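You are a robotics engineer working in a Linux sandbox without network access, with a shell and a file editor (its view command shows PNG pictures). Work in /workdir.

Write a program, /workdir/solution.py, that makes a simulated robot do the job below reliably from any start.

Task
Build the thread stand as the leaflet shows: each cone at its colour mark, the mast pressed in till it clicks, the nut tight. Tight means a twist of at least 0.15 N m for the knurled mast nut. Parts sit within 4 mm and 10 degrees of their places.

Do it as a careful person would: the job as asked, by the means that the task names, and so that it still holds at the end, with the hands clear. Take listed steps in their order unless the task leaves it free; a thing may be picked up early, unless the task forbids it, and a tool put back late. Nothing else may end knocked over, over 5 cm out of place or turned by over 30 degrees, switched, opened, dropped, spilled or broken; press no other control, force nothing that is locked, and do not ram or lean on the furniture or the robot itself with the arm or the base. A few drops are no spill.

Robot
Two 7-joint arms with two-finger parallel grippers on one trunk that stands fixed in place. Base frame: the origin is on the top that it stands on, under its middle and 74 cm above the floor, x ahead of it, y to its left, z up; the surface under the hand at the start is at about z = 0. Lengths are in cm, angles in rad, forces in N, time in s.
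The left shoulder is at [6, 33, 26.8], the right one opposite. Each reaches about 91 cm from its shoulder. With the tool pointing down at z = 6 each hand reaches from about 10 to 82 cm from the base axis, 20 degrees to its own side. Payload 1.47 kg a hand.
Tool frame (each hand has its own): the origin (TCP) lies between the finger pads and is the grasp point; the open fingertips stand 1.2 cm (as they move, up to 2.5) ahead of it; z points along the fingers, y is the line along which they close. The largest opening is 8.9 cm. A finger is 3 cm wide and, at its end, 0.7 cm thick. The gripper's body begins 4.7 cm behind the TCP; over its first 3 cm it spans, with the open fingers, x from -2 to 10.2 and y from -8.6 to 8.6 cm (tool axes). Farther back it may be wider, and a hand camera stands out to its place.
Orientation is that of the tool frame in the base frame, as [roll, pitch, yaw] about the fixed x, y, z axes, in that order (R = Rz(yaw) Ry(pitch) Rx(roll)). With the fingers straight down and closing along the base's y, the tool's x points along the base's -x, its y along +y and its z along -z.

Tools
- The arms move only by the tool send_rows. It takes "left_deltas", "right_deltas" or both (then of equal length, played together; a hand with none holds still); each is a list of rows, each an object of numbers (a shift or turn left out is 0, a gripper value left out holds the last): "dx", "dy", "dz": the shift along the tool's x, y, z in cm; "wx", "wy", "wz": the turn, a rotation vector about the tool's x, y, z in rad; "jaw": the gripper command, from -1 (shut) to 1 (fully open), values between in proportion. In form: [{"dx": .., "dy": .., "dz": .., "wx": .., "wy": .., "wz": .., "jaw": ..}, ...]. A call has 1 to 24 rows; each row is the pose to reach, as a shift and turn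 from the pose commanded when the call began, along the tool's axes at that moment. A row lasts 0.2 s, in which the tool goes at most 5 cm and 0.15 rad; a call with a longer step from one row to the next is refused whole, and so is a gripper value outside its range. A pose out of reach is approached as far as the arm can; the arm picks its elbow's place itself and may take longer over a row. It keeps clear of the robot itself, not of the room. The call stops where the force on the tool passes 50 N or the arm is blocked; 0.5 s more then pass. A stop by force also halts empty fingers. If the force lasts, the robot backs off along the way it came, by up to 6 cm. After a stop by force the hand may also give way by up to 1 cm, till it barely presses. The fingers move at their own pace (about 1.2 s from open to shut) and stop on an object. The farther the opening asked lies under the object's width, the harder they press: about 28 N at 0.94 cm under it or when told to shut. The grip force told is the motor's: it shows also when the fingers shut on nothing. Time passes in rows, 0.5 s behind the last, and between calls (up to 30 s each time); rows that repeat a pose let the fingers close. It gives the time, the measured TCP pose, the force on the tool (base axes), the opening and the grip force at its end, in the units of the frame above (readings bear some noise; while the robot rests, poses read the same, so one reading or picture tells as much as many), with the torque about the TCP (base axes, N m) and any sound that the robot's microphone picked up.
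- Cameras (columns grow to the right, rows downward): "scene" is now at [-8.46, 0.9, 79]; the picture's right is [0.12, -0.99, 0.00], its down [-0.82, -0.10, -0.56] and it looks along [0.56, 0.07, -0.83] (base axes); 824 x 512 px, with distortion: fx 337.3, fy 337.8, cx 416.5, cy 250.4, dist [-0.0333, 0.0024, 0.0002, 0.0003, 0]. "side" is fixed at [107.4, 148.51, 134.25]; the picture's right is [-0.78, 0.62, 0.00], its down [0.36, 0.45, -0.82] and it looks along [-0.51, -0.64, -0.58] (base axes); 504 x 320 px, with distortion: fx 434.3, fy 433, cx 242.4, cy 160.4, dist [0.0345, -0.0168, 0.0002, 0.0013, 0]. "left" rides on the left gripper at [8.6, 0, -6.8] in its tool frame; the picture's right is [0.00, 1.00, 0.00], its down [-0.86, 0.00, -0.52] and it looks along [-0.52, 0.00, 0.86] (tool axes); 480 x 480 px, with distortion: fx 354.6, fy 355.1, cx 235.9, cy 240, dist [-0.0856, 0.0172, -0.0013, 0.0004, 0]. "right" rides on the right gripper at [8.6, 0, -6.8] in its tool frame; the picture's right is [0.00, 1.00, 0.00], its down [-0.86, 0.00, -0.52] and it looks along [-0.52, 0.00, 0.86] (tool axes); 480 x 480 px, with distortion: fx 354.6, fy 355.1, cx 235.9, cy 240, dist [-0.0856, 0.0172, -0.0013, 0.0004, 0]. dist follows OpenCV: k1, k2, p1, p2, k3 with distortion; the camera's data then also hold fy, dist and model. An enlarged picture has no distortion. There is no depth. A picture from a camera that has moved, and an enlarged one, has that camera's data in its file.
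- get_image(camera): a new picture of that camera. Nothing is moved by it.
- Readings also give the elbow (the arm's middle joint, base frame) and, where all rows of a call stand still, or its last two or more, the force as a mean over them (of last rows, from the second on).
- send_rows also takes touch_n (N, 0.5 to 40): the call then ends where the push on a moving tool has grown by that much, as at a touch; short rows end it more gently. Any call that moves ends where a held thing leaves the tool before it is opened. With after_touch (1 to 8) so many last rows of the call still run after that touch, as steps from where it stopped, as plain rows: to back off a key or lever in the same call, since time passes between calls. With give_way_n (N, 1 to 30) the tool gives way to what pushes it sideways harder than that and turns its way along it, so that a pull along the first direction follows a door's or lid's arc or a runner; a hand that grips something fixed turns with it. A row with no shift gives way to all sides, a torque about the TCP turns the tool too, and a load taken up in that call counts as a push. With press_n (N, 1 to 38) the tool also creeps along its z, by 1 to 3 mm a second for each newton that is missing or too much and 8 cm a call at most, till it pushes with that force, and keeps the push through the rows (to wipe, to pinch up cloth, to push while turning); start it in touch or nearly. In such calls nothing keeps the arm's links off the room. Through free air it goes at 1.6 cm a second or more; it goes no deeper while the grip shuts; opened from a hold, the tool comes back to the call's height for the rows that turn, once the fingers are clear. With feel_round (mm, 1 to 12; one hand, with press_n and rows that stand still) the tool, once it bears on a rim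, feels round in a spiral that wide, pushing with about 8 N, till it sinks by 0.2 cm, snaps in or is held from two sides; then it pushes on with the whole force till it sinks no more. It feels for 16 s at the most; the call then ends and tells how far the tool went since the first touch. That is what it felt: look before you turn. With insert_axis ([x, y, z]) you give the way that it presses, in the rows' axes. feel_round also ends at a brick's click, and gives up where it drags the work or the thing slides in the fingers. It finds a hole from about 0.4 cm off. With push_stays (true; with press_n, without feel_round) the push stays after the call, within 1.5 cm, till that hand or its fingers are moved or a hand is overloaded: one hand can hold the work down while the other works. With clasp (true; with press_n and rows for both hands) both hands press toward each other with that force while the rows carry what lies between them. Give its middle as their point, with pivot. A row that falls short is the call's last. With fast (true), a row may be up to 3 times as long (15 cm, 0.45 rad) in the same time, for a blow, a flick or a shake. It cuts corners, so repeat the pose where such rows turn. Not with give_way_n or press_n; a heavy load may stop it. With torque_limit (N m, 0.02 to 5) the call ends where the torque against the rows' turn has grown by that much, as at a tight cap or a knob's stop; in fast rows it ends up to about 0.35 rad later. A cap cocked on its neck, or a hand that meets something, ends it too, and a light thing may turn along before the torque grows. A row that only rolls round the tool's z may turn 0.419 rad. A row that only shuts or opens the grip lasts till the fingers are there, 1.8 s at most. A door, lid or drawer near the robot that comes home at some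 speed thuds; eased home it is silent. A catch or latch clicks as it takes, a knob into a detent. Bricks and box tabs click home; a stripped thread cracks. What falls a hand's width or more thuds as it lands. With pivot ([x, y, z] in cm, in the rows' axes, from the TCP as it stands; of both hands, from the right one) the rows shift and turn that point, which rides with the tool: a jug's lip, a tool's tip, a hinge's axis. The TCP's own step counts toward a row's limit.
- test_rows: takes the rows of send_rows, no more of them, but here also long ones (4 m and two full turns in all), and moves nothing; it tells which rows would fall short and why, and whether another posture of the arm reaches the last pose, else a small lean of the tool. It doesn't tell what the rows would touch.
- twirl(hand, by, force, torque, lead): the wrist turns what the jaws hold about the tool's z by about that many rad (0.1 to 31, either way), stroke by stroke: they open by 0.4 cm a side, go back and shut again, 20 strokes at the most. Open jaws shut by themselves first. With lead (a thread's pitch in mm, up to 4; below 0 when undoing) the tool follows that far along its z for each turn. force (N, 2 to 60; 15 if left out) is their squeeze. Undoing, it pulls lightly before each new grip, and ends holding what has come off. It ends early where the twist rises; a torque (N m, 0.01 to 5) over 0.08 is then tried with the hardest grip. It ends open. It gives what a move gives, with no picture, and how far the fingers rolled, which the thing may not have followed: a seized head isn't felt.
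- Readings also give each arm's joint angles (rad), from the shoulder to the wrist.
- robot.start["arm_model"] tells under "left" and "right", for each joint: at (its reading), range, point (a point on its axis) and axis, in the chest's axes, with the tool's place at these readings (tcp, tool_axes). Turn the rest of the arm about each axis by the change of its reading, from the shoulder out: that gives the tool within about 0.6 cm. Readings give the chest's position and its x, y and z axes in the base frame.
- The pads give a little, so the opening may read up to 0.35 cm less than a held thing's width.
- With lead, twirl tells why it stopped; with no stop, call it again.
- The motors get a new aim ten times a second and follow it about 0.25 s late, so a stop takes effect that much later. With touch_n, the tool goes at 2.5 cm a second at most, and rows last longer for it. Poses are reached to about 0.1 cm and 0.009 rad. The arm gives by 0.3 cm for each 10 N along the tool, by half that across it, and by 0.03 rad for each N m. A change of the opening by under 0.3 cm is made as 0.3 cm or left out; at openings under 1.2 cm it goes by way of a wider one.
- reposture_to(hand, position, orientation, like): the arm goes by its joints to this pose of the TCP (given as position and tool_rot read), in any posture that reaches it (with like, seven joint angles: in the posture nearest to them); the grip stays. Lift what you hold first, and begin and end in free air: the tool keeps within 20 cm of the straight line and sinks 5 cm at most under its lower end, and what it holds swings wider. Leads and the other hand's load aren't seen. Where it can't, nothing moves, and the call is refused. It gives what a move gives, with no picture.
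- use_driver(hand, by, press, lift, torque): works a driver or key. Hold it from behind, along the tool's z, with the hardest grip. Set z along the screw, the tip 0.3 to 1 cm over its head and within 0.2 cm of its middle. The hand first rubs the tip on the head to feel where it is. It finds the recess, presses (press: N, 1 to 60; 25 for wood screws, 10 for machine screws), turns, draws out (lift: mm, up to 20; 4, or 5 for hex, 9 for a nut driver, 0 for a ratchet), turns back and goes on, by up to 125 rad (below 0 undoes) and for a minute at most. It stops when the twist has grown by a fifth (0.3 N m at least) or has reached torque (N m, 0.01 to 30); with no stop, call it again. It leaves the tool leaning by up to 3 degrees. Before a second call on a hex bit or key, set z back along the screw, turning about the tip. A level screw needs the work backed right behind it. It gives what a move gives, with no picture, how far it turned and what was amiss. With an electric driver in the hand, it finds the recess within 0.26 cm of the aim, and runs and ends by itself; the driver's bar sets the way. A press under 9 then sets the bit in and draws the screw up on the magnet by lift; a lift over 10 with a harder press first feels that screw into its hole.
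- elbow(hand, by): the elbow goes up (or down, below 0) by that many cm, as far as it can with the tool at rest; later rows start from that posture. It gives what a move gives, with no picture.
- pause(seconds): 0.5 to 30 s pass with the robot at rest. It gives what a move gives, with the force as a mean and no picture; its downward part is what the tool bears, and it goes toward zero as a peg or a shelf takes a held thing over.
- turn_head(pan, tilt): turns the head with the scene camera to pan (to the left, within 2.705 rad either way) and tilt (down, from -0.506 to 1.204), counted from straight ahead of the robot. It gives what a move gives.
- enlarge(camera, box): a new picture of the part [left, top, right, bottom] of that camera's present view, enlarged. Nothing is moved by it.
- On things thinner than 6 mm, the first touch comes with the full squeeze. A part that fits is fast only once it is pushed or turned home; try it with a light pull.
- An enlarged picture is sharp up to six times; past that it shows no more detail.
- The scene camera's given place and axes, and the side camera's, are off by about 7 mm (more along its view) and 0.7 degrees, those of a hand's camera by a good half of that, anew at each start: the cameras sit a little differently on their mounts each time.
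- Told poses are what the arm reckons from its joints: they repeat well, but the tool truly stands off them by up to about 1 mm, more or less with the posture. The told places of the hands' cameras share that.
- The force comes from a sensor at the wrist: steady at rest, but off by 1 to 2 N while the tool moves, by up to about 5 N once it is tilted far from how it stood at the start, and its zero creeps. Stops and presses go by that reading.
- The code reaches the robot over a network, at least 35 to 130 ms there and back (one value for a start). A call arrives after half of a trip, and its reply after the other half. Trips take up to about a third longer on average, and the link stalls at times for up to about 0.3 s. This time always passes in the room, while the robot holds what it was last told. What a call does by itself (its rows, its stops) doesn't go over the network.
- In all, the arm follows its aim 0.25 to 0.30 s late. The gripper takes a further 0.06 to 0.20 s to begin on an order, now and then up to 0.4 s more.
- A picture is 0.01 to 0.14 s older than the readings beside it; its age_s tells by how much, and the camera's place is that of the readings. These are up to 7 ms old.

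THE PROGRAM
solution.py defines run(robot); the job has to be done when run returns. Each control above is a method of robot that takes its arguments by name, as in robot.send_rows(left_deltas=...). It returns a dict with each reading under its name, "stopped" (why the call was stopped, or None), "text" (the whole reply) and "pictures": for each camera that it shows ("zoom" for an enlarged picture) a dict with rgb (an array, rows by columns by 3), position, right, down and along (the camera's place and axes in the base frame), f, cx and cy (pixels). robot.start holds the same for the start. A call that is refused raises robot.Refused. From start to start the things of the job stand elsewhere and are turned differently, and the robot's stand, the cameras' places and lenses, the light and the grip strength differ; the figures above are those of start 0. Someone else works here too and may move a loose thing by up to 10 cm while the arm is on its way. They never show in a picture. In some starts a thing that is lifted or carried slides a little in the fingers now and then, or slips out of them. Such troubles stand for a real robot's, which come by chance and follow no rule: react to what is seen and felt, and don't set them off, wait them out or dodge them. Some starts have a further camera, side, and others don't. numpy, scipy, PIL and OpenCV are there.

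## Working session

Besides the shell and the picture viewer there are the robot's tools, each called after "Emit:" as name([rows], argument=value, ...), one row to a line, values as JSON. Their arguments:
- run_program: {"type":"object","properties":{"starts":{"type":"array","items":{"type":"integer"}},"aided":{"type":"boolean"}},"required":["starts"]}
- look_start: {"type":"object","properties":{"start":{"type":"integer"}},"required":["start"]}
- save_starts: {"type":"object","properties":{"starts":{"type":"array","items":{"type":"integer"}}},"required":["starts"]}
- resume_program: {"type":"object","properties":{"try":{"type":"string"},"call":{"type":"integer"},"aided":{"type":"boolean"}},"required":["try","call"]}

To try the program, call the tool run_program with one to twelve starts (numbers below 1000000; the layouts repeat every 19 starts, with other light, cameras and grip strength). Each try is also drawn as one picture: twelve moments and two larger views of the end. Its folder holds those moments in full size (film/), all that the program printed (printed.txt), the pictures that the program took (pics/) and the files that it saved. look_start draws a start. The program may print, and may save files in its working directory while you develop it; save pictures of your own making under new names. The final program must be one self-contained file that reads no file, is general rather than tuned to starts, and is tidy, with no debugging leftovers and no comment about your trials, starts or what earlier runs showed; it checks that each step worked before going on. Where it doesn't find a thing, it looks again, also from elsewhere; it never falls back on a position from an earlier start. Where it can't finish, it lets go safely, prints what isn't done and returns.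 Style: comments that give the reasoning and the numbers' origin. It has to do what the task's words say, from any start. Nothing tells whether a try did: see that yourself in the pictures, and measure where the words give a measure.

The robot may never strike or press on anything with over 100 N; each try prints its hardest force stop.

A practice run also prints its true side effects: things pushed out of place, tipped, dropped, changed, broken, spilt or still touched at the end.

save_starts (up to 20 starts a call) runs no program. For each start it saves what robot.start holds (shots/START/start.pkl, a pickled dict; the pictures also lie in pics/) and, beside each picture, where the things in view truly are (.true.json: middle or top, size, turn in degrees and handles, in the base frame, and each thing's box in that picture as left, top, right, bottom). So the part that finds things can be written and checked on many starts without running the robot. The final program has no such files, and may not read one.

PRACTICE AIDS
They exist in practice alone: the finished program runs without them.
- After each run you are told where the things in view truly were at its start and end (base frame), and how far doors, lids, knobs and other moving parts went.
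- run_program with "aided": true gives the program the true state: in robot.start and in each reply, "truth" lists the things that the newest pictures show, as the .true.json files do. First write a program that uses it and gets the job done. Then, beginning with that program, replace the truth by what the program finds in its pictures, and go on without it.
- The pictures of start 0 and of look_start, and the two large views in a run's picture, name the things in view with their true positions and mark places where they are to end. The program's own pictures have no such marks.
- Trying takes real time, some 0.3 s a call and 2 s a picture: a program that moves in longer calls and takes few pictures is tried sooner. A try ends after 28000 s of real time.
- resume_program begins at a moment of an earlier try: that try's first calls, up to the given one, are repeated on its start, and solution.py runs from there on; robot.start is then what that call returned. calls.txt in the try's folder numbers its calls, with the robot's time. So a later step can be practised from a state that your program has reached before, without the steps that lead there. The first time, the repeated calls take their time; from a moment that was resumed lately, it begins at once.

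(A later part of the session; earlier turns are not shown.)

```bash
cd /workdir && wc -l src/* && cat runs/038_start152/printed.txt && grep -n -i "refus" runs/038_start152/calls.txt | head -20
```

```text
    98 src/a_geometry.py
   173 src/b_shapes.py
   261 src/c_vision.py
   166 src/d_arm.py
   413 src/e_hand.py
   289 src/f_find.py
   246 src/g_plan.py
   346 src/h_track.py
   392 src/i_job.py
  2384 total
Trouble: send_rows was refused: row 1 steps farther than a row can; nothing moved.
Trouble: send_rows was refused: row 1 steps farther than a row can; nothing moved.
Trouble: send_rows was refused: row 1 steps farther than a row can; nothing moved.
Trouble: send_rows was refused: row 1 steps farther than a row can; nothing moved.
Trouble: send_rows was refused: row 1 steps farther than a row can; nothing moved.
Trouble: send_rows was refused: row 1 steps farther than a row can; nothing moved.
Trouble: the holder is no longer where it was.
Trouble: the holder is no longer where it was.
Trouble: no loose holder is known.
Trouble: send_rows was refused: row 1 steps farther than a row can; nothing moved.
Not done: holder, red cone, yellow cone, teal cone, pink cone, mast, guide, nut, the mast's click, tightening the nut.
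```

View /workdir/runs/038_start152/film.png

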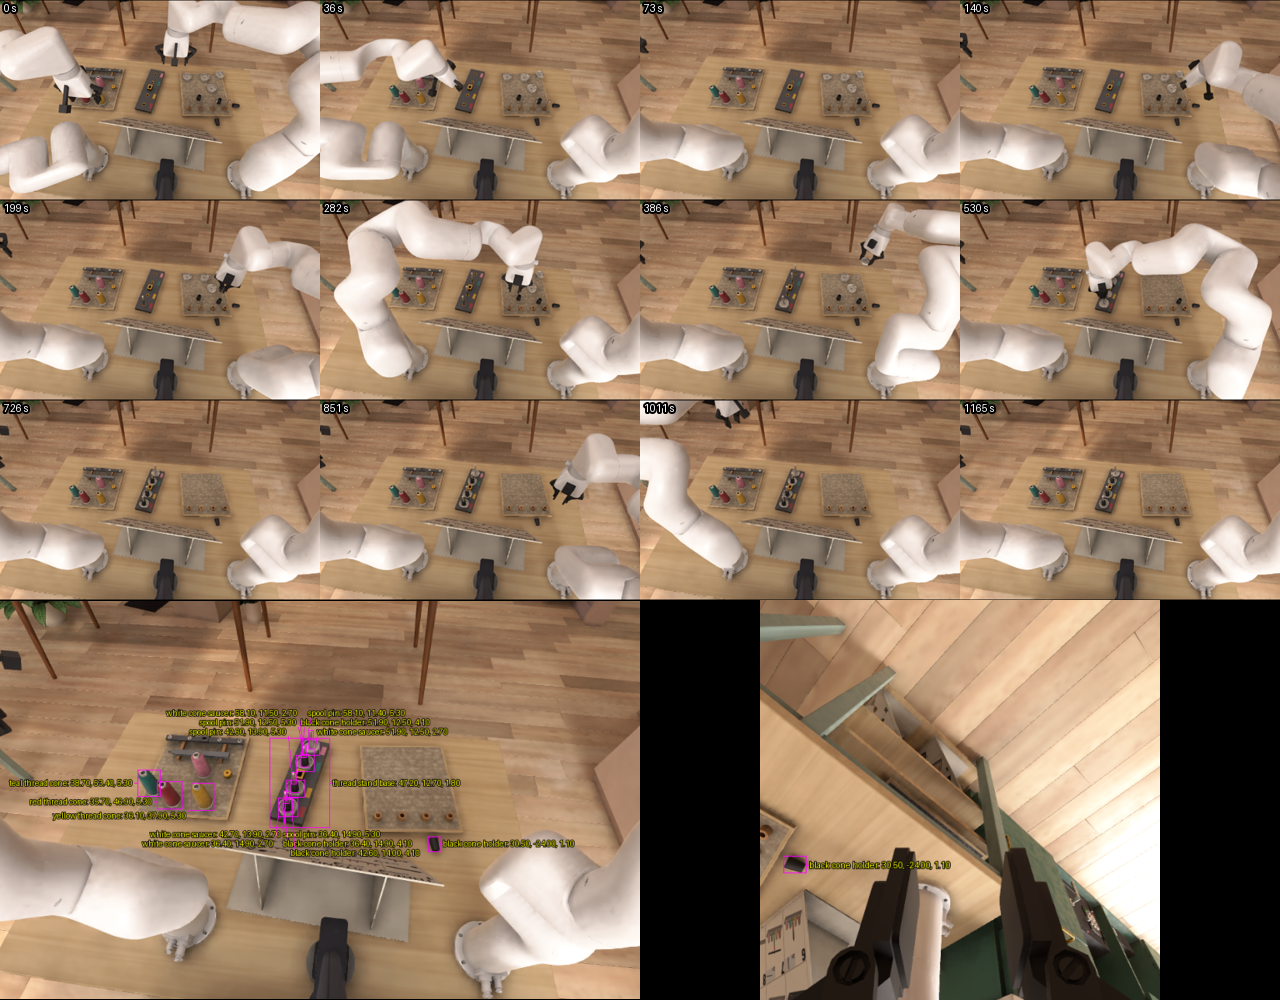

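View /workdir/runs/038_start158/film.png

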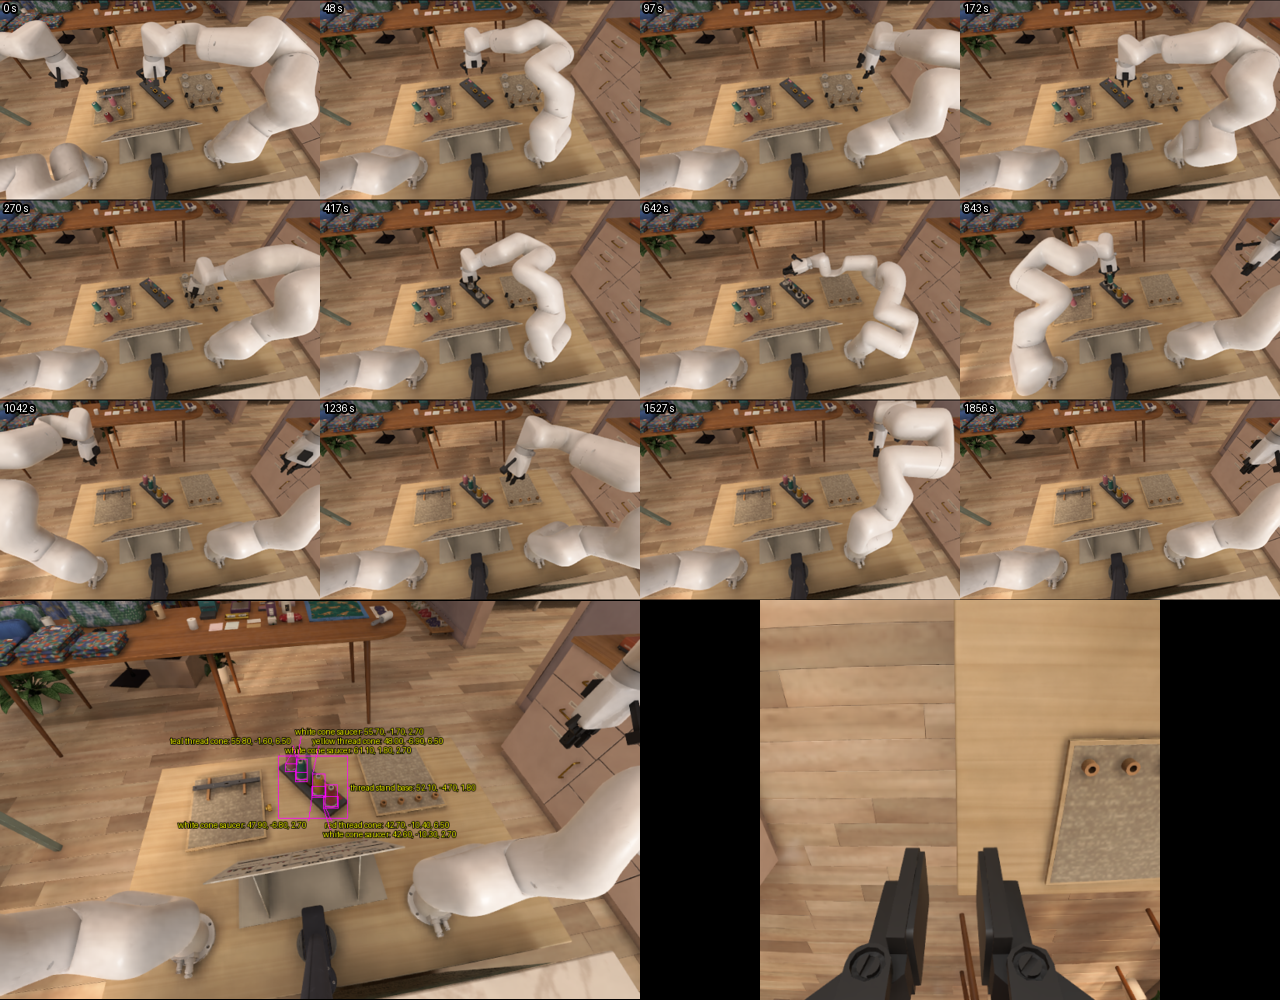

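```bash
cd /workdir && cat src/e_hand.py
```

```text
# ---------------------------------------------------------------------------
# Moving an arm and taking pictures.
# ---------------------------------------------------------------------------

FREE_AIR = 2.0         # gap kept in moves by the joints, whose path is known only roughly
# The robot's own fixed parts: the two shoulders' pillars and the head's pole.
FIXTURES = [Thing("pillar", pose((6, y, 0)), Shape(tubes=[Tube(0, 27, 6.5, 6.5, 0)])) for y in (33, -33)] \
    + [Thing("pole", pose((-4, 0, 0)), Shape(tubes=[Tube(0, 90, 8, 8, 0)]))]
# The shop's furniture comes up to the table's rear edge, where an elbow that
# swings back would meet it: a round gift stand on the left and a counter with
# a ledge. Both were measured in pictures of the turned head.
FURNITURE = [Thing("gift stand", pose((-36.7, 45.7, 0)), Shape(tubes=[Tube(0, 42, 23, 23, 0)])),
             Thing("counter", pose((-42, 0, 0)), Shape(boxes=[Box((60, 80, 22), (0, -12, 11)),
                                                              Box((60, 16, 32), (0, 20, 16))]))]
# No loose part is taller than a pin in its cup. Hands and loads travel above
# that height everywhere, since a thing may have been moved unseen.
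CLUTTER = Thing("clutter", pose((50, 0, 0)), Shape(boxes=[Box((44, 140, 10.3), (0, 0, 5.15))]))
CRUISE = 10.3 + FREE_AIR + 0.2


class Trouble(Exception):
    """A step went otherwise than planned; the text tells how."""


class Refusal(Trouble):
    """The robot refused a call, so nothing has moved."""


class Hand:
    def __init__(self, rig, name):
        self.rig, self.name = rig, name
        self.model = ArmModel(rig.last, name)
        self.mount = np.zeros(6)
        self.camera = inverse(self.tool) @ View(rig.last["pictures"][name], self.mount).told
        self.held = None                 # what the fingers hold, posed in the tool frame
        self.taken = None                # the same, as it lay before
        self.held_width = 0.0
        # The arm follows the commanded pose in steps of 1 mm and 0.009 rad. Moves
        # are reckoned from that pose, since the readings would add their rounding.
        self.aim = self.tool
        self.free_height = 0.0           # the tool's height before it went down among things

    @property
    def other(self):
        return next(hand for hand in self.rig.hands if hand is not self)

    def reading(self, what):
        return np.array(self.rig.last[f"{self.name}_{what}"], float)

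    @property
    def tool(self):
        return pose(self.reading("position"), Rotation.from_euler("xyz", self.reading("tool_rot")).as_matrix())

    @property
    def joints(self):
        return self.reading("joint angles")

    @property
    def opening(self):
        return float(self.reading("gripper_width"))

    @property
    def load(self):
        """What the fingers hold, posed in the base frame."""
        return self.held.at(self.tool @ self.held.pose)

    def rough_balls(self):
        return np.vstack([self.model.links(self.joints)[1][0], carried(self.tool, ROUGH_GRIPPER)])

    def end_balls(self):
        balls = gripper_balls(self.opening)
        if self.held is None:
            return balls
        points = apply(self.held.pose, self.held.shape.points)
        return np.vstack([balls, np.c_[points, np.full(len(points), 0.1)]])

    def clearance(self, joints, end_balls=None, other_arm=True):
        """For rows of joint angles, the gaps of the links' balls to the room
        and to the robot itself and, for a travel, those of gripper and load."""
        tools, links = self.model.links(joints)
        things = self.rig.things + FURNITURE
        if end_balls is not None:
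            things += [CLUTTER] + ([self.other.load] if self.other.held else [])
        body = np.concatenate([links, carried(tools, ROUGH_GRIPPER)], 1)
        # The balls run from the shoulder (0 to 5) over the forearm (to 14) and
        # the wrist (from 17) to the gripper (the last eight). The first two are
        # the shoulder's housing, which is kept clear by the first joint's range.
        found = [gaps(links[:, 2:], things), gaps(body[:, 6:], FIXTURES, -np.inf),
                 gaps_between(body[:, 17:], body[:, :6]), gaps_between(body[:, -7:], body[:, 6:15])]
        if other_arm:
            found.append(gaps_between(body, self.other.rough_balls()) - 2)
        if end_balls is not None:
            ends = carried(tools, end_balls)
            found += [gaps(ends, things + FIXTURES), gaps_between(ends[:, ::3], body[:, :13])]
        return np.concatenate(found, 1)

    def would_hide(self, joints, points):
        """Whether the arm in this posture hides most of the points from the scene camera."""
        (tool,), (links,) = self.model.links(joints)
        balls = np.vstack([links, carried(tool, ROUGH_GRIPPER[ROUGH_GRIPPER[:, 2] < -6])])
        return behind(balls, points, self.rig.first_view.eye[:3, 3]).mean() > 0.6

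    def limit_shoulder(self):
        """The shoulder's housing bulges toward the leaflet and may not get past
        its corner, so the first joint's range is made to end there. The swing
        is tried from the table's side (1 rad) outward."""
        swing = np.zeros((100, 7))
        swing[:, 0] = np.linspace(1, self.model.limits[0, 0], 100)
        blocked = gaps(self.model.links(swing)[1][:, :3], self.rig.things).min(1) < FREE_AIR
        if blocked.any():
            self.model.limits[0, 0] = swing[blocked.argmax(), 0] - 0.1

    def posture(self, tools):
        """The easiest way to hold the tool at these poses one after the other
        without a change of posture: its cost, and the joints for each pose."""
        families = []
        for tool in tools:
            found = self.model.postures(tool)
            found = found[self.model.strain(found) < 8]
            if not len(found):
                return np.inf, None
            families.append(found)
        chains, cost = [families[0]], self.model.strain(families[0])
        for family in families[1:]:
            apart = np.linalg.norm(chains[0][:, None] - family, axis=2)
            chains.append(family[apart.argmin(1)])
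            cost = np.maximum(cost, self.model.strain(chains[-1])) + 4 * np.maximum(apart.min(1) - 0.6, 0) ** 2
        cost = cost + 0.05 * np.linalg.norm(chains[-1] - self.joints, axis=1)
        order = np.argsort(cost)
        for some in (order[:1], order[1::4]):
            if len(some):
                picked = np.stack([chain[some] for chain in chains], 1)
                gap = self.clearance(picked.reshape(-1, 7), other_arm=False).reshape(len(some), -1).min(1)
                total = np.where(gap > FREE_AIR + 0.2, cost[some] + 0.3 * np.maximum(4 - gap, 0) ** 2, np.inf)
                if total.min() <= cost[some].min() + 0.1:
                    break
        return total.min(), picked[total.argmin()]

    def route(self, goal, margin=FREE_AIR):
        """Postures that lead to the goal through free air. Where the straight
        way in the joints is blocked, the shortest chain over raised and
        scattered postures is sought, testing only the links that it needs.
        If there is none, half the usual gap has to do."""
        start, ends = self.joints, self.end_balls()
        # What is close at either end may stay nearly as close on the way.
        need = np.minimum(margin, self.clearance([start, goal], ends).min(0) - 0.2)

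        def passable(a, b):
            steps = int(abs(b - a).sum() / 0.03) + 3
            return (self.clearance(np.linspace(a, b, steps), ends) >= need).all()

        if passable(start, goal):
            return [goal]
        nodes = [start, goal]
        for q in (start, goal, (start + goal) / 2):
            nodes += [self.model.raised(q, rise) for rise in (5, 11, 20)]
        dice = np.random.default_rng(0)
        for spread in (0.3, 0.6, 1.0):
            scattered = start + dice.random((150, 1)) * (goal - start) + dice.normal(0, spread, (150, 7))
            scattered = scattered[self.model.strain(scattered) < 8]
            nodes += list(scattered[self.clearance(scattered, ends).min(1) > margin][:25])
            lengths = np.linalg.norm(np.array(nodes)[:, None] - nodes, axis=2) + 0.2
            tested = set()
            for _ in range(150):
                before = dijkstra(lengths, indices=0, return_predecessors=True)[1]
                if before[1] < 0:
                    break
                chain = [1]
                while chain[0] != 0:
                    chain.insert(0, before[chain[0]])
                for a, b in zip(chain, chain[1:]):
                    if (a, b) not in tested and not passable(nodes[a], nodes[b]):
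                        lengths[a, b] = lengths[b, a] = 0
                        break
                    tested.add((a, b))
                else:
                    return [nodes[i] for i in chain[1:]]
        if margin == FREE_AIR:
            note("   route with half the gap")  #DEV
            return self.route(goal, FREE_AIR / 2)
        raise Trouble(f"the {self.name} arm has no free way")

    def follow(self, legs):
        """Go from posture to posture. The robot keeps the tool within 20 cm of
        the straight line and 5 cm under its lower end, so each leg is cut till
        it stays well inside that and is followed as it was planned. A leg that
        the robot refuses is cut too, since it is stricter with a load."""
        for _ in range(100):
            if not legs:
                return
            start, q = self.joints, legs[0]
            tools = self.model.links(np.linspace(start, q, 15))[0]
            places, tool = tools[:, :3, 3], tools[-1]
            stray = np.linalg.norm(places - np.linspace(places[0], places[-1], 15), axis=1).max()
            legs.insert(0, (start + q) / 2)
            if stray > 12 or places[:, 2].min() < places[[0, -1], 2].min() - 3:
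                continue
            try:
                reply = self.rig.call("reposture_to", hand=self.name, position=places[-1].tolist(), like=q.tolist(),
                                      orientation=Rotation.from_matrix(tool[:3, :3]).as_euler("xyz").tolist())
            except Refusal:
                if abs(q - start).max() < 0.2:
                    raise
                continue
            legs, self.free_height = legs[2:], tool[2, 3]
            self.arrived(tool)
            if reply["stopped"]:
                self.free_height = self.aim[2, 3] + 3
                raise Trouble(f"the {self.name} arm was stopped on its way: {reply['stopped']}")
        raise Trouble(f"the {self.name} arm doesn't follow its way")

    def travel(self, goal):
        """Go through free air to a posture. Where the robot refuses even a
        short leg, the way is laid higher, with its ends straight up and down."""
        heights = self.aim[2, 3], self.model.tool(goal)[2, 3]
        for extra in (0, 5, 12):
            if extra and self.aim[2, 3] < heights[0] + extra:
                self.rise(heights[0] + extra - self.aim[2, 3], 1.5)
            with suppress(Refusal):
                self.follow(self.route(self.model.raised(goal, extra) if extra else goal))
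                if extra:
                    self.approach(self.model.tool(goal))
                self.free_height = heights[1]
                return
        raise Trouble(f"the robot finds no way for the {self.name} arm")

    def arrived(self, aim):
        """Take note of a move. A stop or a press leaves the commanded pose
        unknown; it is then taken from the readings. Fingers that have lost
        their load go on to 1 cm under its width."""
        off = untwist(inverse(aim) @ self.tool)
        self.aim = aim if np.linalg.norm(off[:3]) < 0.17 and np.linalg.norm(off[3:]) < 0.013 else self.tool
        if self.aim is not aim: note("   aim reset", 10 * off[:3], 1000 * off[3:])  #DEV
        if self.held is not None and self.opening < self.held_width - 0.55:
            lost, self.held = self.load, None
            self.rig.traces.append(lost.middle)
            raise Trouble(f"the {lost.name} slipped out of the {self.name} hand")

    def send(self, steps, opening=None, **options):
        """One call of send_rows; steps are shifts and turns in the tool frame."""
        rows = [dict(zip(("dx", "dy", "dz", "wx", "wy", "wz"), map(float, step))) for step in steps]
        if opening is not None:
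            rows[0]["jaw"] = float(np.clip(2 * opening / FULL_OPENING - 1, -1, 1))
        reply, way = self.rig.call("send_rows", **{f"{self.name}_deltas": rows}, **options), np.array(steps[-1])
        if reply["stopped"]:
            way *= np.clip(undo(self.aim, self.tool[:3, 3]) @ way[:3] / (way[:3] @ way[:3] + 1e-9), 0, 1)
        self.arrived(self.aim @ twist(way))
        return reply

    def move(self, goal, pace=2.5, **touch):
        """Go straight to a tool pose, by pace cm a row. With touch_n the move
        may end at a touch, and tells whether it did."""
        way = untwist(inverse(self.aim) @ goal)
        if not np.linalg.norm(way[:3]) < 30:
            raise Trouble("a straight move that long was not planned")
        for count in range(int(max(np.linalg.norm(way[:3]) / pace, np.linalg.norm(way[3:]) / 0.1)) + 1, 0, -24):
            way = untwist(inverse(self.aim) @ goal)
            stopped = self.send([way * (i + 1) / count for i in range(min(count, 24))], **touch)["stopped"]
            if stopped and not touch:
                raise Trouble(f"the {self.name} hand was stopped: {stopped}")
            if stopped:
                return True
        return False

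    def approach(self, goal, pace=0.5):
        """Go among things, where nothing should be met. The force reading errs
        by up to 2 N in a move, so 5 N is a sure touch."""
        if self.move(goal, pace, touch_n=5):
            raise Trouble(f"the {self.name} hand met something")

    def rise(self, by, pace, **touch):
        """Go straight up, or down where by is below 0."""
        return self.move(shifted(self.aim, by * UP), pace, **touch)

    def withdraw(self):
        """Back up into free air, slowly while still close to things."""
        for most, pace in ((2, 0.5), (25, 1.5)):
            if self.free_height > self.aim[2, 3] + 0.3:
                self.rise(min(self.free_height - self.aim[2, 3], most), pace)

    def set_opening(self, opening):
        self.send([np.zeros(6)], opening)

    def look(self, points=None):
        """A picture of this hand's camera, enlarged round the points if given."""
        return self.rig.look(self.name, self.mount, points)

    def view_from(self, target, distance, earlier=()):
        """Bring the camera to where it sees the target from that distance: an
        easy posture, with a line of sight and a roll unlike the earlier views'."""
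        options = []
        for heading, lean in itertools.product(np.arange(12) * TAU / 12, (0.0, 0.3, 0.55, 0.85)):
            turn = spin(2, heading) @ spin(1, -lean) @ DOWN @ spin(2, np.pi / 2)
            tool = pose(target - distance * turn[:, 2], turn) @ inverse(self.camera)
            if gaps(carried(tool, self.end_balls()), self.rig.things + [CLUTTER]).min() < FREE_AIR + 0.2:
                continue
            cost, chain = self.posture([tool])
            for view in earlier:
                cost += 3 * np.exp(-(angle_between(turn[:, 2], view.eye[:3, 2]) / 0.45) ** 2)
                cost += 2 * np.exp(-(angle_between(turn[:, 0], view.eye[:3, 0]) / 0.9) ** 2)
            if np.isfinite(cost) and self.clearance(chain).min() > FREE_AIR:
                options.append((cost + 2 * (lean - 0.4) ** 2, chain[0]))
        for _, joints in sorted(options, key=lambda option: option[0])[:4]:
            try:
                return self.travel(joints)
            except Trouble as trouble:
                print(trouble)
        raise Trouble(f"the {self.name} camera can't be brought to look there")

    def park(self):
        """Out to its own side, clear of the other arm and the scene camera's view."""
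        place = np.array([30, 68 * np.sign(self.model.shoulder[1]), 36])
        if np.linalg.norm(self.tool[:3, 3] - place) > 1:
            plans = [self.posture([pose(place, spin(2, a) @ DOWN)]) for a in np.arange(8) * TAU / 8]
            self.travel(min(plans, key=lambda plan: plan[0])[1][0])


class Rig:
    """The robot, its newest readings, and the things known to be around it."""

    def __init__(self, robot):
        self.robot, self.last = robot, robot.start
        self.hands = [Hand(self, name) for name in ("left", "right")]
        self.scene_mount = np.zeros(6)
        self.things = []
        self.traces = []         # where things were last known that have gone since
        self.sounds = ""
        self.at_rest = True
        self.first_view = self.view("scene", robot.start["pictures"]["scene"], self.scene_mount)
        self.begin_step()

    def begin_step(self):
        """Drop what was learnt from the last step's troubles."""
        self.shunned = []        # the tool poses at which they came
        self.in_vain = []        # the parts that were found, but couldn't be taken
        self.slack = 0.0         # by how much the fingers' gap to a part's neighbours is cut
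        self.vain_sweeps = 0     # searches of the whole table that found nothing

    def replace(self, old, new):
        self.things[self.things.index(old)] = new
        return new

    def forget(self, thing):
        self.things.remove(thing)
        self.traces.append(thing.middle)

    def phantoms(self):
        """What was found twice in vain is likely no part, so the search passes it over."""
        return [a for a, b in itertools.combinations(self.in_vain, 2) if np.linalg.norm(a.middle - b.middle) < 1.5]

    def dare_more(self):
        self.slack = min(self.slack + 0.1, 0.4)

    @contextmanager
    def supposing(self, old, new):
        """For planning: the things as they would be with one of them moved."""
        self.replace(old, new)
        try:
            yield
        finally:
            self.replace(new, old)

    def call(self, name, **arguments):
        try:
            reply = getattr(self.robot, name)(**arguments)
        except self.robot.Refused as refusal:
            raise Refusal(f"{name} was refused: {refusal}") from None
        self.sounds += str(reply.get("heard") or "")
        if "time_s" in reply:
            self.last, self.at_rest = reply, name == "pause"
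        return reply

    def view(self, camera, picture, mount):
        """A picture with whatever of the robot may hide things in it."""
        view, balls = View(picture, mount, [t for t in self.things if t.kind == "leaflet"]), []
        for hand in self.hands:
            # The fingers' corners stand out of their balls by 0.12 cm, the body's by 0.5.
            gripper = gripper_balls(hand.opening)
            gripper[:, 3] += np.where(gripper[:, 2] > -5, 0.12, 0.5)
            if hand.name == camera:
                balls.append(carried(hand.tool, gripper[gripper[:, 2] > -5]))
                # The hand is steered by the tool's readings, so its camera is placed by them too.
                view.told[:3, 3] = hand.tool[:3, 3] - view.told[:3, :3] @ inverse(hand.camera)[:3, 3]
            else:
                balls += [carried(hand.tool, gripper), hand.model.links(hand.joints)[1][0]]
        view.balls = np.vstack(balls)
        return view

    def look(self, camera, mount, points=None):
        if not self.at_rest:
            # The arm still creeps by half a millimetre just after a move.
            self.call("pause", seconds=0.6)
        if points is not None:
            whole = self.unenlarged(camera, mount)
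            pixels, size = whole.project(points), np.array(whole.rgb.shape[1::-1])
            low, high = np.clip(pixels.min(0), 0, size), np.clip(pixels.max(0), 0, size)
            # Enlarging shows more detail up to six times, and keeps the picture's shape.
            half = size * max(((high - low) / size).max(), 1 / 6) / 2
            if half[0] < 0.45 * size[0]:
                middle = np.clip((low + high) / 2, half, size - half)
                box = np.r_[middle - half, middle + half].round().astype(int).tolist()
                return self.view(camera, self.call("enlarge", camera=camera, box=box)["pictures"]["zoom"], mount)
        return self.view(camera, self.call("get_image", camera=camera)["pictures"][camera], mount)

    def unenlarged(self, camera, mount):
        """The camera as it stands now, for aiming an enlargement."""
        view = View(self.robot.start["pictures"][camera], mount)
        for hand in self.hands:
            if hand.name == camera:
                view.told = hand.tool @ hand.camera
        return view
```

```bash
cd /workdir && cat src/g_plan.py && sed -n 395,440p runs/038_start152/calls.txt | cut -c1-260
```

```text
# ---------------------------------------------------------------------------
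# Choosing grasps. A hand always comes straight down to a grasp or a seat and
# leaves straight up, so a lying part is stood up by a grasp that leans.
# ---------------------------------------------------------------------------

Grasp = namedtuple("Grasp", "cost tool width")            # tool is posed in the part's frame
Stop = namedtuple("Stop", "cost part tool hover joints")       # joints hold the tool at hover
Plan = namedtuple("Plan", "cost hand grasp pick seats")

# For each part: the stretch of its z that the pads may hold, and the heights
# on it that they aim at.
HOLDS = {
    "pin": ((0, 9), (7.3, 4.5)),
    "saucer": ((0, 1.2), (0.75, 0.4)),
    "holder": ((0, 3.4), (1.7, 2.5)),
    **{colour: ((0.72, 7.5), (5.2, 3.8)) for colour in CONE_COLOURS},
    "mast": ((0, 16.5), (14.5, 12.5, 8.5)),
    "guide": ((0, 1.0), (0.35, 0.55)),
    "nut": ((0.8, 2.0), (1.2, 1.45, 1.0)),
}
# Points of a pad (across it, back from the tip) that may meet such a height.
# Those near a corner let a leaning finger hold what lies close to the table.
PAD_POINTS = ((0, 1.4), (0, 0.85), (0, 0.55), (0, 0.33), (0.7, 0.6), (-0.7, 0.6), (-1.05, 0.7),
              (0.8, 0.36), (-0.8, 0.36))
LEAST_PLAY = 0.8       # the open jaws exceed a part's width by this much at least
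EASY = 3.0             # about the cost of a carry with room all round and the hand leaning by 45 degrees


@lru_cache(maxsize=None)
def grasps(kind):
    """Grasps that close square to the part's z, at every lean about the line
    along which they close. A short part that lies in a corner or on its edge
    can also be taken by its two faces, to be laid down otherwise."""
    shape, ((low, high), heights), found = SHAPES[kind], HOLDS[kind], []
    levels, across = np.arange(low + 0.025, high, 0.05), np.arange(0, 3, 0.02)
    for facing in spin(2, [0, np.pi / 2] if kind == "mast" else [0]):
        solid = shape.distance(levels[:, None, None] * UP + across[:, None] * facing[:, 1]) <= 0.005
        widths = 2 * (solid * across).max(1)
        for lean, height, (x, back) in itertools.product(np.arange(-11, 13) * np.pi / 12, heights, PAD_POINTS):
            turn = facing @ spin(1, lean) @ DOWN
            # How deep inside the 3 by 4 cm pad each level of the part lies.
            on_pad = (levels - height)[:, None] * turn[2] + [x, 0, -back]
            inside = np.minimum(np.minimum(1.55 - abs(on_pad[:, 0]), -0.1 - on_pad[:, 2]), 4.1 + on_pad[:, 2])
            width = widths[inside > 0].max()
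            tool = pose(height * UP - turn @ [x, 0, finger_reach(width) - back], turn)
            hold = min(0.05 * np.clip(inside, 0, 0.6).sum(), 1.2)
            if gaps(carried(tool, gripper_balls(width + LEAST_PLAY)), [Thing(kind, pose())], -np.inf).min() > 0.25:
                found.append(Grasp(0.5 / (hold + 0.05) + 0.1 * heights.index(height), tool, width))
    if kind in ("holder", "nut", "guide"):
        length, turn = np.ptp(shape.hull[:, 2]), spin(0, np.pi / 2)
        # Fingers that reach far under a tilted guide would right it again as they leave.
        backs = (-0.3,) if kind == "guide" else (0.7, 0.35, 0.05, -0.2)
        for x, back in itertools.product((0, 0.6, -0.6, 1.1, -1.1), backs):
            tool = pose(shape.middle - turn @ [x, 0, finger_reach(length) - back], turn)
            found.append(Grasp(1.5 + 0.3 * abs(x) - back, tool, length))
    return found


def alike(thing):
    """Turns about its z that leave a part looking the same. For a round part
    that lies, one of them puts its y level. Either end of a lying pin may
    become its top."""
    if thing.shape.boxes:
        return np.array([pose(turn=spin(2, angle)) for angle in (0, np.pi)])
    level = np.arctan2(thing.pose[2, 1], thing.pose[2, 0]) if abs(thing.axis[2]) < 0.999 else 0.0
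    turns = np.array([pose(turn=spin(2, level + angle)) for angle in np.arange(24) * TAU / 24])
    if thing.kind == "pin" and abs(thing.axis[2]) < 0.7:
        return np.vstack([turns, turns @ pose(2 * thing.shape.middle, DOWN)])
    return turns


def lean_cost(tools):
    """An upright hand is the most exact and sees best; a level one costs 2."""
    lean = np.arccos(np.clip(-tools[..., 2, 2], -1, 1))
    return np.where(lean < 1.6, 0.8 * lean ** 2, np.inf)


def room(tools, opening, things, floor=-np.inf, rises=(0, 0.7, 1.5, 3, 4.5, 6, 8)):
    """For each tool pose, the gripper's least gap on its way straight up."""
    balls = carried(tools, gripper_balls(opening))
    return np.min([gaps(balls + [0, 0, rise, 0], things, floor).min(-1) for rise in rises], 0)


def best_stop(hand, part, grasp, limit=np.inf, steady=False):
    """Of all alike ways to hold a part with this grasp where it is, the one
    with the most room and the easiest posture, or if steady, with little turn
    from how the hand stands; None if it costs over the limit."""
    flat = [thing for thing in hand.rig.things if thing.kind in BEARERS]
    solid = [thing for thing in hand.rig.things if thing.kind not in BEARERS and thing is not part]
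    tools, wide = part.pose @ alike(part) @ grasp.tool, grasp.width + LEAST_PLAY
    cost = lean_cost(tools)
    if steady:
        cost = cost + Rotation.from_matrix(hand.tool[:3, :3].T @ tools[:, :3, :3]).magnitude()
    else:
        # With the hand's camera on the far side, the fingers leave the scene
        # camera a free view, and the two see the part from opposite sides.
        cost = cost + 0.25 * (1 - tools[:, :3, 0] @ unit(part.middle * [1, 1, 0]))
        # What went wrong is tried from another side, with other things behind it in the pictures.
        repeats = [np.exp(-np.square(tools[:, :3, :3] - tool[:3, :3]).sum((1, 2))) for tool in hand.rig.shunned
                   if np.linalg.norm((tool[:3, 3] - part.middle)[:2]) < 6]
        cost = cost + np.minimum(0.6 * sum(repeats), 1.8)
    # Heights are known best, so the fingers may come closest to what bears the
    # part. They reach farthest when shut.
    for least, ample, way in ((0.12, 0.25, (grasp.width, flat, 0, [0])), (0.12, 0.25, (wide, flat, 0, [0])),
                              (0.15 - hand.rig.slack, 0.9, (wide, solid))):
        tools, cost = tools[cost < limit], cost[cost < limit]
        if not len(tools):
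            return None
        gap = room(tools, *way)
        cost = cost + np.where(gap < least, np.inf, np.clip((ample - gap) / (ample - least), 0, 1) ** 2)

    best = None
    for i in np.argsort(cost):
        if cost[i] >= limit:
            break
        # Up there the load clears the clutter, and the empty fingers the part.
        fingers, heights = (carried(tools[i], gripper_balls(wide)) @ [0, 0, 1, -1]).min(), specks(part)[:, 2]
        lift = max(CRUISE - min(fingers, heights.min()), heights.max() + FREE_AIR + 0.2 - fingers, 5.0)
        hover = shifted(tools[i], lift * UP)
        strain, chain = hand.posture([tools[i], between(tools[i], hover, 0.5), hover])
        total = cost[i] + 0.4 * strain
        # Half way down to a seat the load is measured, and both cameras should see it.
        if total < limit and part not in hand.rig.things:
            total += 0.8 * hand.would_hide(chain[1], specks(part)[:, :3] + lift / 2 * UP)
        if total < limit:
            best, limit = Stop(total, part, tools[i], hover, chain[-1]), total - 0.05
    return best


def best_seat(hand, seats, grasp, limit=np.inf):
    """The best stop for letting go at any of the seats (extra cost, part)."""
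    best = None
    for extra, seat in seats:
        stop = best_stop(hand, seat, grasp, limit - extra)
        if stop is not None:
            best = stop._replace(cost=stop.cost + extra)
            limit = best.cost
    return best


def plan_carry(hands, part, seats, picks):
    """The cheapest way to take a part and set it at one of the seats without a
    new grasp, or None. picks keeps what was worked out for taking this part."""
    options = []
    for number, grasp in enumerate(grasps(part.kind)):
        leans = [lean_cost(thing.pose @ alike(thing) @ grasp.tool).min() for thing in (part, seats[0][1])]
        options.append((grasp.cost + sum(leans), number, grasp))
    best, limit = None, 8 + 10 * hands[0].rig.slack
    for bound, number, grasp in sorted(options):
        # Postures always cost something, and a slightly better plan isn't worth the search.
        if bound + 0.4 > limit:
            break
        for hand in hands:
            if (hand, number) not in picks:
                picks[hand, number] = best_stop(hand, part, grasp)
            pick = picks[hand, number]
            seat = pick and best_seat(hand, seats, grasp, limit - grasp.cost - pick.cost)
            if seat:
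                limit = grasp.cost + pick.cost + seat.cost
                best = Plan(limit, hand, grasp, pick, seats)
    return best


def free_spots(part, things):
    """Level places with room all round, in easy reach of both arms first."""
    others = [thing for thing in things if thing is not part]
    places = table_grid(1.5)
    places = places[(places[:, 0] > 33) & (places[:, 0] < 63) & (abs(places[:, 1]) < 55)]
    heights = ground_height(places[:, None] + (part.shape.radius + 1.5) * AROUND, others)
    places[:, 2] = heights.max(1)
    places = places[(np.ptp(heights, axis=1) < 0.1) & (places[:, 2] < BOARD_TOP + 0.1)]
    space = np.min([thing.distance(places + 1.5 * UP) for thing in others if thing.kind != "board"], 0)
    merit = np.minimum(space, 9) - 0.07 * abs(places[:, 1]) - 0.15 * abs(places[:, 0] - 47)
    merit[space < part.shape.radius + 1.5] = -np.inf
    spots = []
    while len(spots) < 4 and np.isfinite(merit).any():
        spots.append(places[merit.argmax()])
        merit[np.linalg.norm(places - spots[-1], axis=1) < 9] = -np.inf
    return spots


def resting_seats(part, spot, standing):
    """The part standing at a spot, or lying there in several headings. Each way
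    is a list of seats: a leaning finger may reach the table just before it."""
    taper = next(((t.r0 - t.r1) / (t.z1 - t.z0) for t in part.shape.tubes[:1]), 0.0)
    # Let go at a slant under 82 degrees, a saucer falls open side up. That
    # serves to turn one over, since no single grasp makes half a turn.
    slant = 1.15 if part.kind == "saucer" else np.pi / 2 + taper
    turns = [np.eye(3)] if standing else spin(2, np.arange(8) * TAU / 8) @ spin(0, slant)
    if part.kind == "guide":
        turns = spin(2, np.arange(4) * np.pi / 4)
    ways = []
    for turn in turns:
        place = pose(spot - turn @ part.shape.middle, turn)
        place = shifted(place, (spot[2] - apply(place, part.shape.hull)[:, 2].min()) * UP)
        ways.append([(0.0, part.at(place)), (0.8, part.at(shifted(place, 0.35 * UP)))])
    return ways


def resting_places(part, things):
    """Seats on the table: standing if the part stands firmly, else lying."""
    ways = [True] * (part.kind not in ("pin", "mast")) + [False] * (part.kind != "guide")
    return [rest for spot in free_spots(part, things) for standing in ways
            for rest in resting_seats(part, spot, standing)]


def plan_detour(rig, part, seats):
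    """A carry to a free spot, from where another grasp reaches the seats. The
    guide, if it stands on its edge, is tilted where it is and falls eyelets up."""
    picks = {}
    if part.kind == "guide" and abs(part.axis[2]) < 0.5:
        tilt = pose(part.middle, least_turn(part.axis, unit(part.axis + UP))) @ pose(-part.middle)
        with rig.supposing(part, part.at(shifted(part.pose, -10 * UP))):
            return plan_carry(rig.hands, part, [(0.0, part.at(tilt @ part.pose))], picks)
    for rest in resting_places(part, rig.things):
        if plan := plan_carry(rig.hands, part, rest, picks):
            with rig.supposing(part, rest[0][1]):
                if plan_carry(rig.hands, rest[0][1], seats, {}):
                    return plan
    return None


def plan_next(rig, parts, seats, loose):
    """The next carry that brings one of the parts toward the seats. Where no
    single grasp will do, the part is first set down at a free spot. Where none
    can be got at, a loose neighbour is moved out of the way; else None."""
    plans = []
    for part in parts:
        plans += filter(None, [plan_carry(rig.hands, part, seats, {})])
        if plans and plans[-1].cost < EASY:
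            break
    if plans:
        return min(plans, key=lambda plan: plan.cost)
    for part in parts:
        if plan := plan_detour(rig, part, seats):
            return plan
    spans = [(min(part.distance(specks(thing)[:, :3]).min() for part in parts), thing)
             for thing in loose if thing not in parts]
    for span, thing in sorted(spans, key=lambda pair: pair[0]):
        picks = {}
        for rest in resting_places(thing, rig.things) if span < 5 else ():
            if plan := plan_carry(rig.hands, thing, rest, picks):
                return plan
    return None
395 738.2 s send_rows
396 739.8 s reposture_to
397 741.4 s reposture_to
398 742.6 s pause
399 742.9 s enlarge
400 743.9 s send_rows
401 746.9 s send_rows
402 748.6 s send_rows
403 749.9 s send_rows
404 751.4 s reposture_to
405 752.9 s reposture_to
406 754.1 s pause
407 754.2 s enlarge
408 754.4 s enlarge
409 754.5 s enlarge
410 764.2 s send_rows
411 766.5 s reposture_to
412 768.7 s reposture_to
413 770.0 s pause
414 770.1 s enlarge
415 771.1 s send_rows
416 774.2 s send_rows
417 775.8 s send_rows
418 777.0 s send_rows
419 778.6 s reposture_to
420 780.0 s reposture_to
421 781.3 s pause
422 781.4 s enlarge
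423 781.6 s enlarge
424 781.8 s enlarge
425 791.2 s send_rows
426 792.8 s reposture_to
427 794.3 s reposture_to
428 795.5 s pause
429 795.6 s enlarge
430 796.6 s send_rows
431 799.7 s send_rows
432 801.5 s send_rows
433 802.8 s send_rows
434 804.3 s reposture_to
435 805.8 s reposture_to
436 807.0 s pause
437 807.1 s enlarge
438 807.3 s enlarge
439 807.4 s enlarge
440 816.4 s send_rows
```

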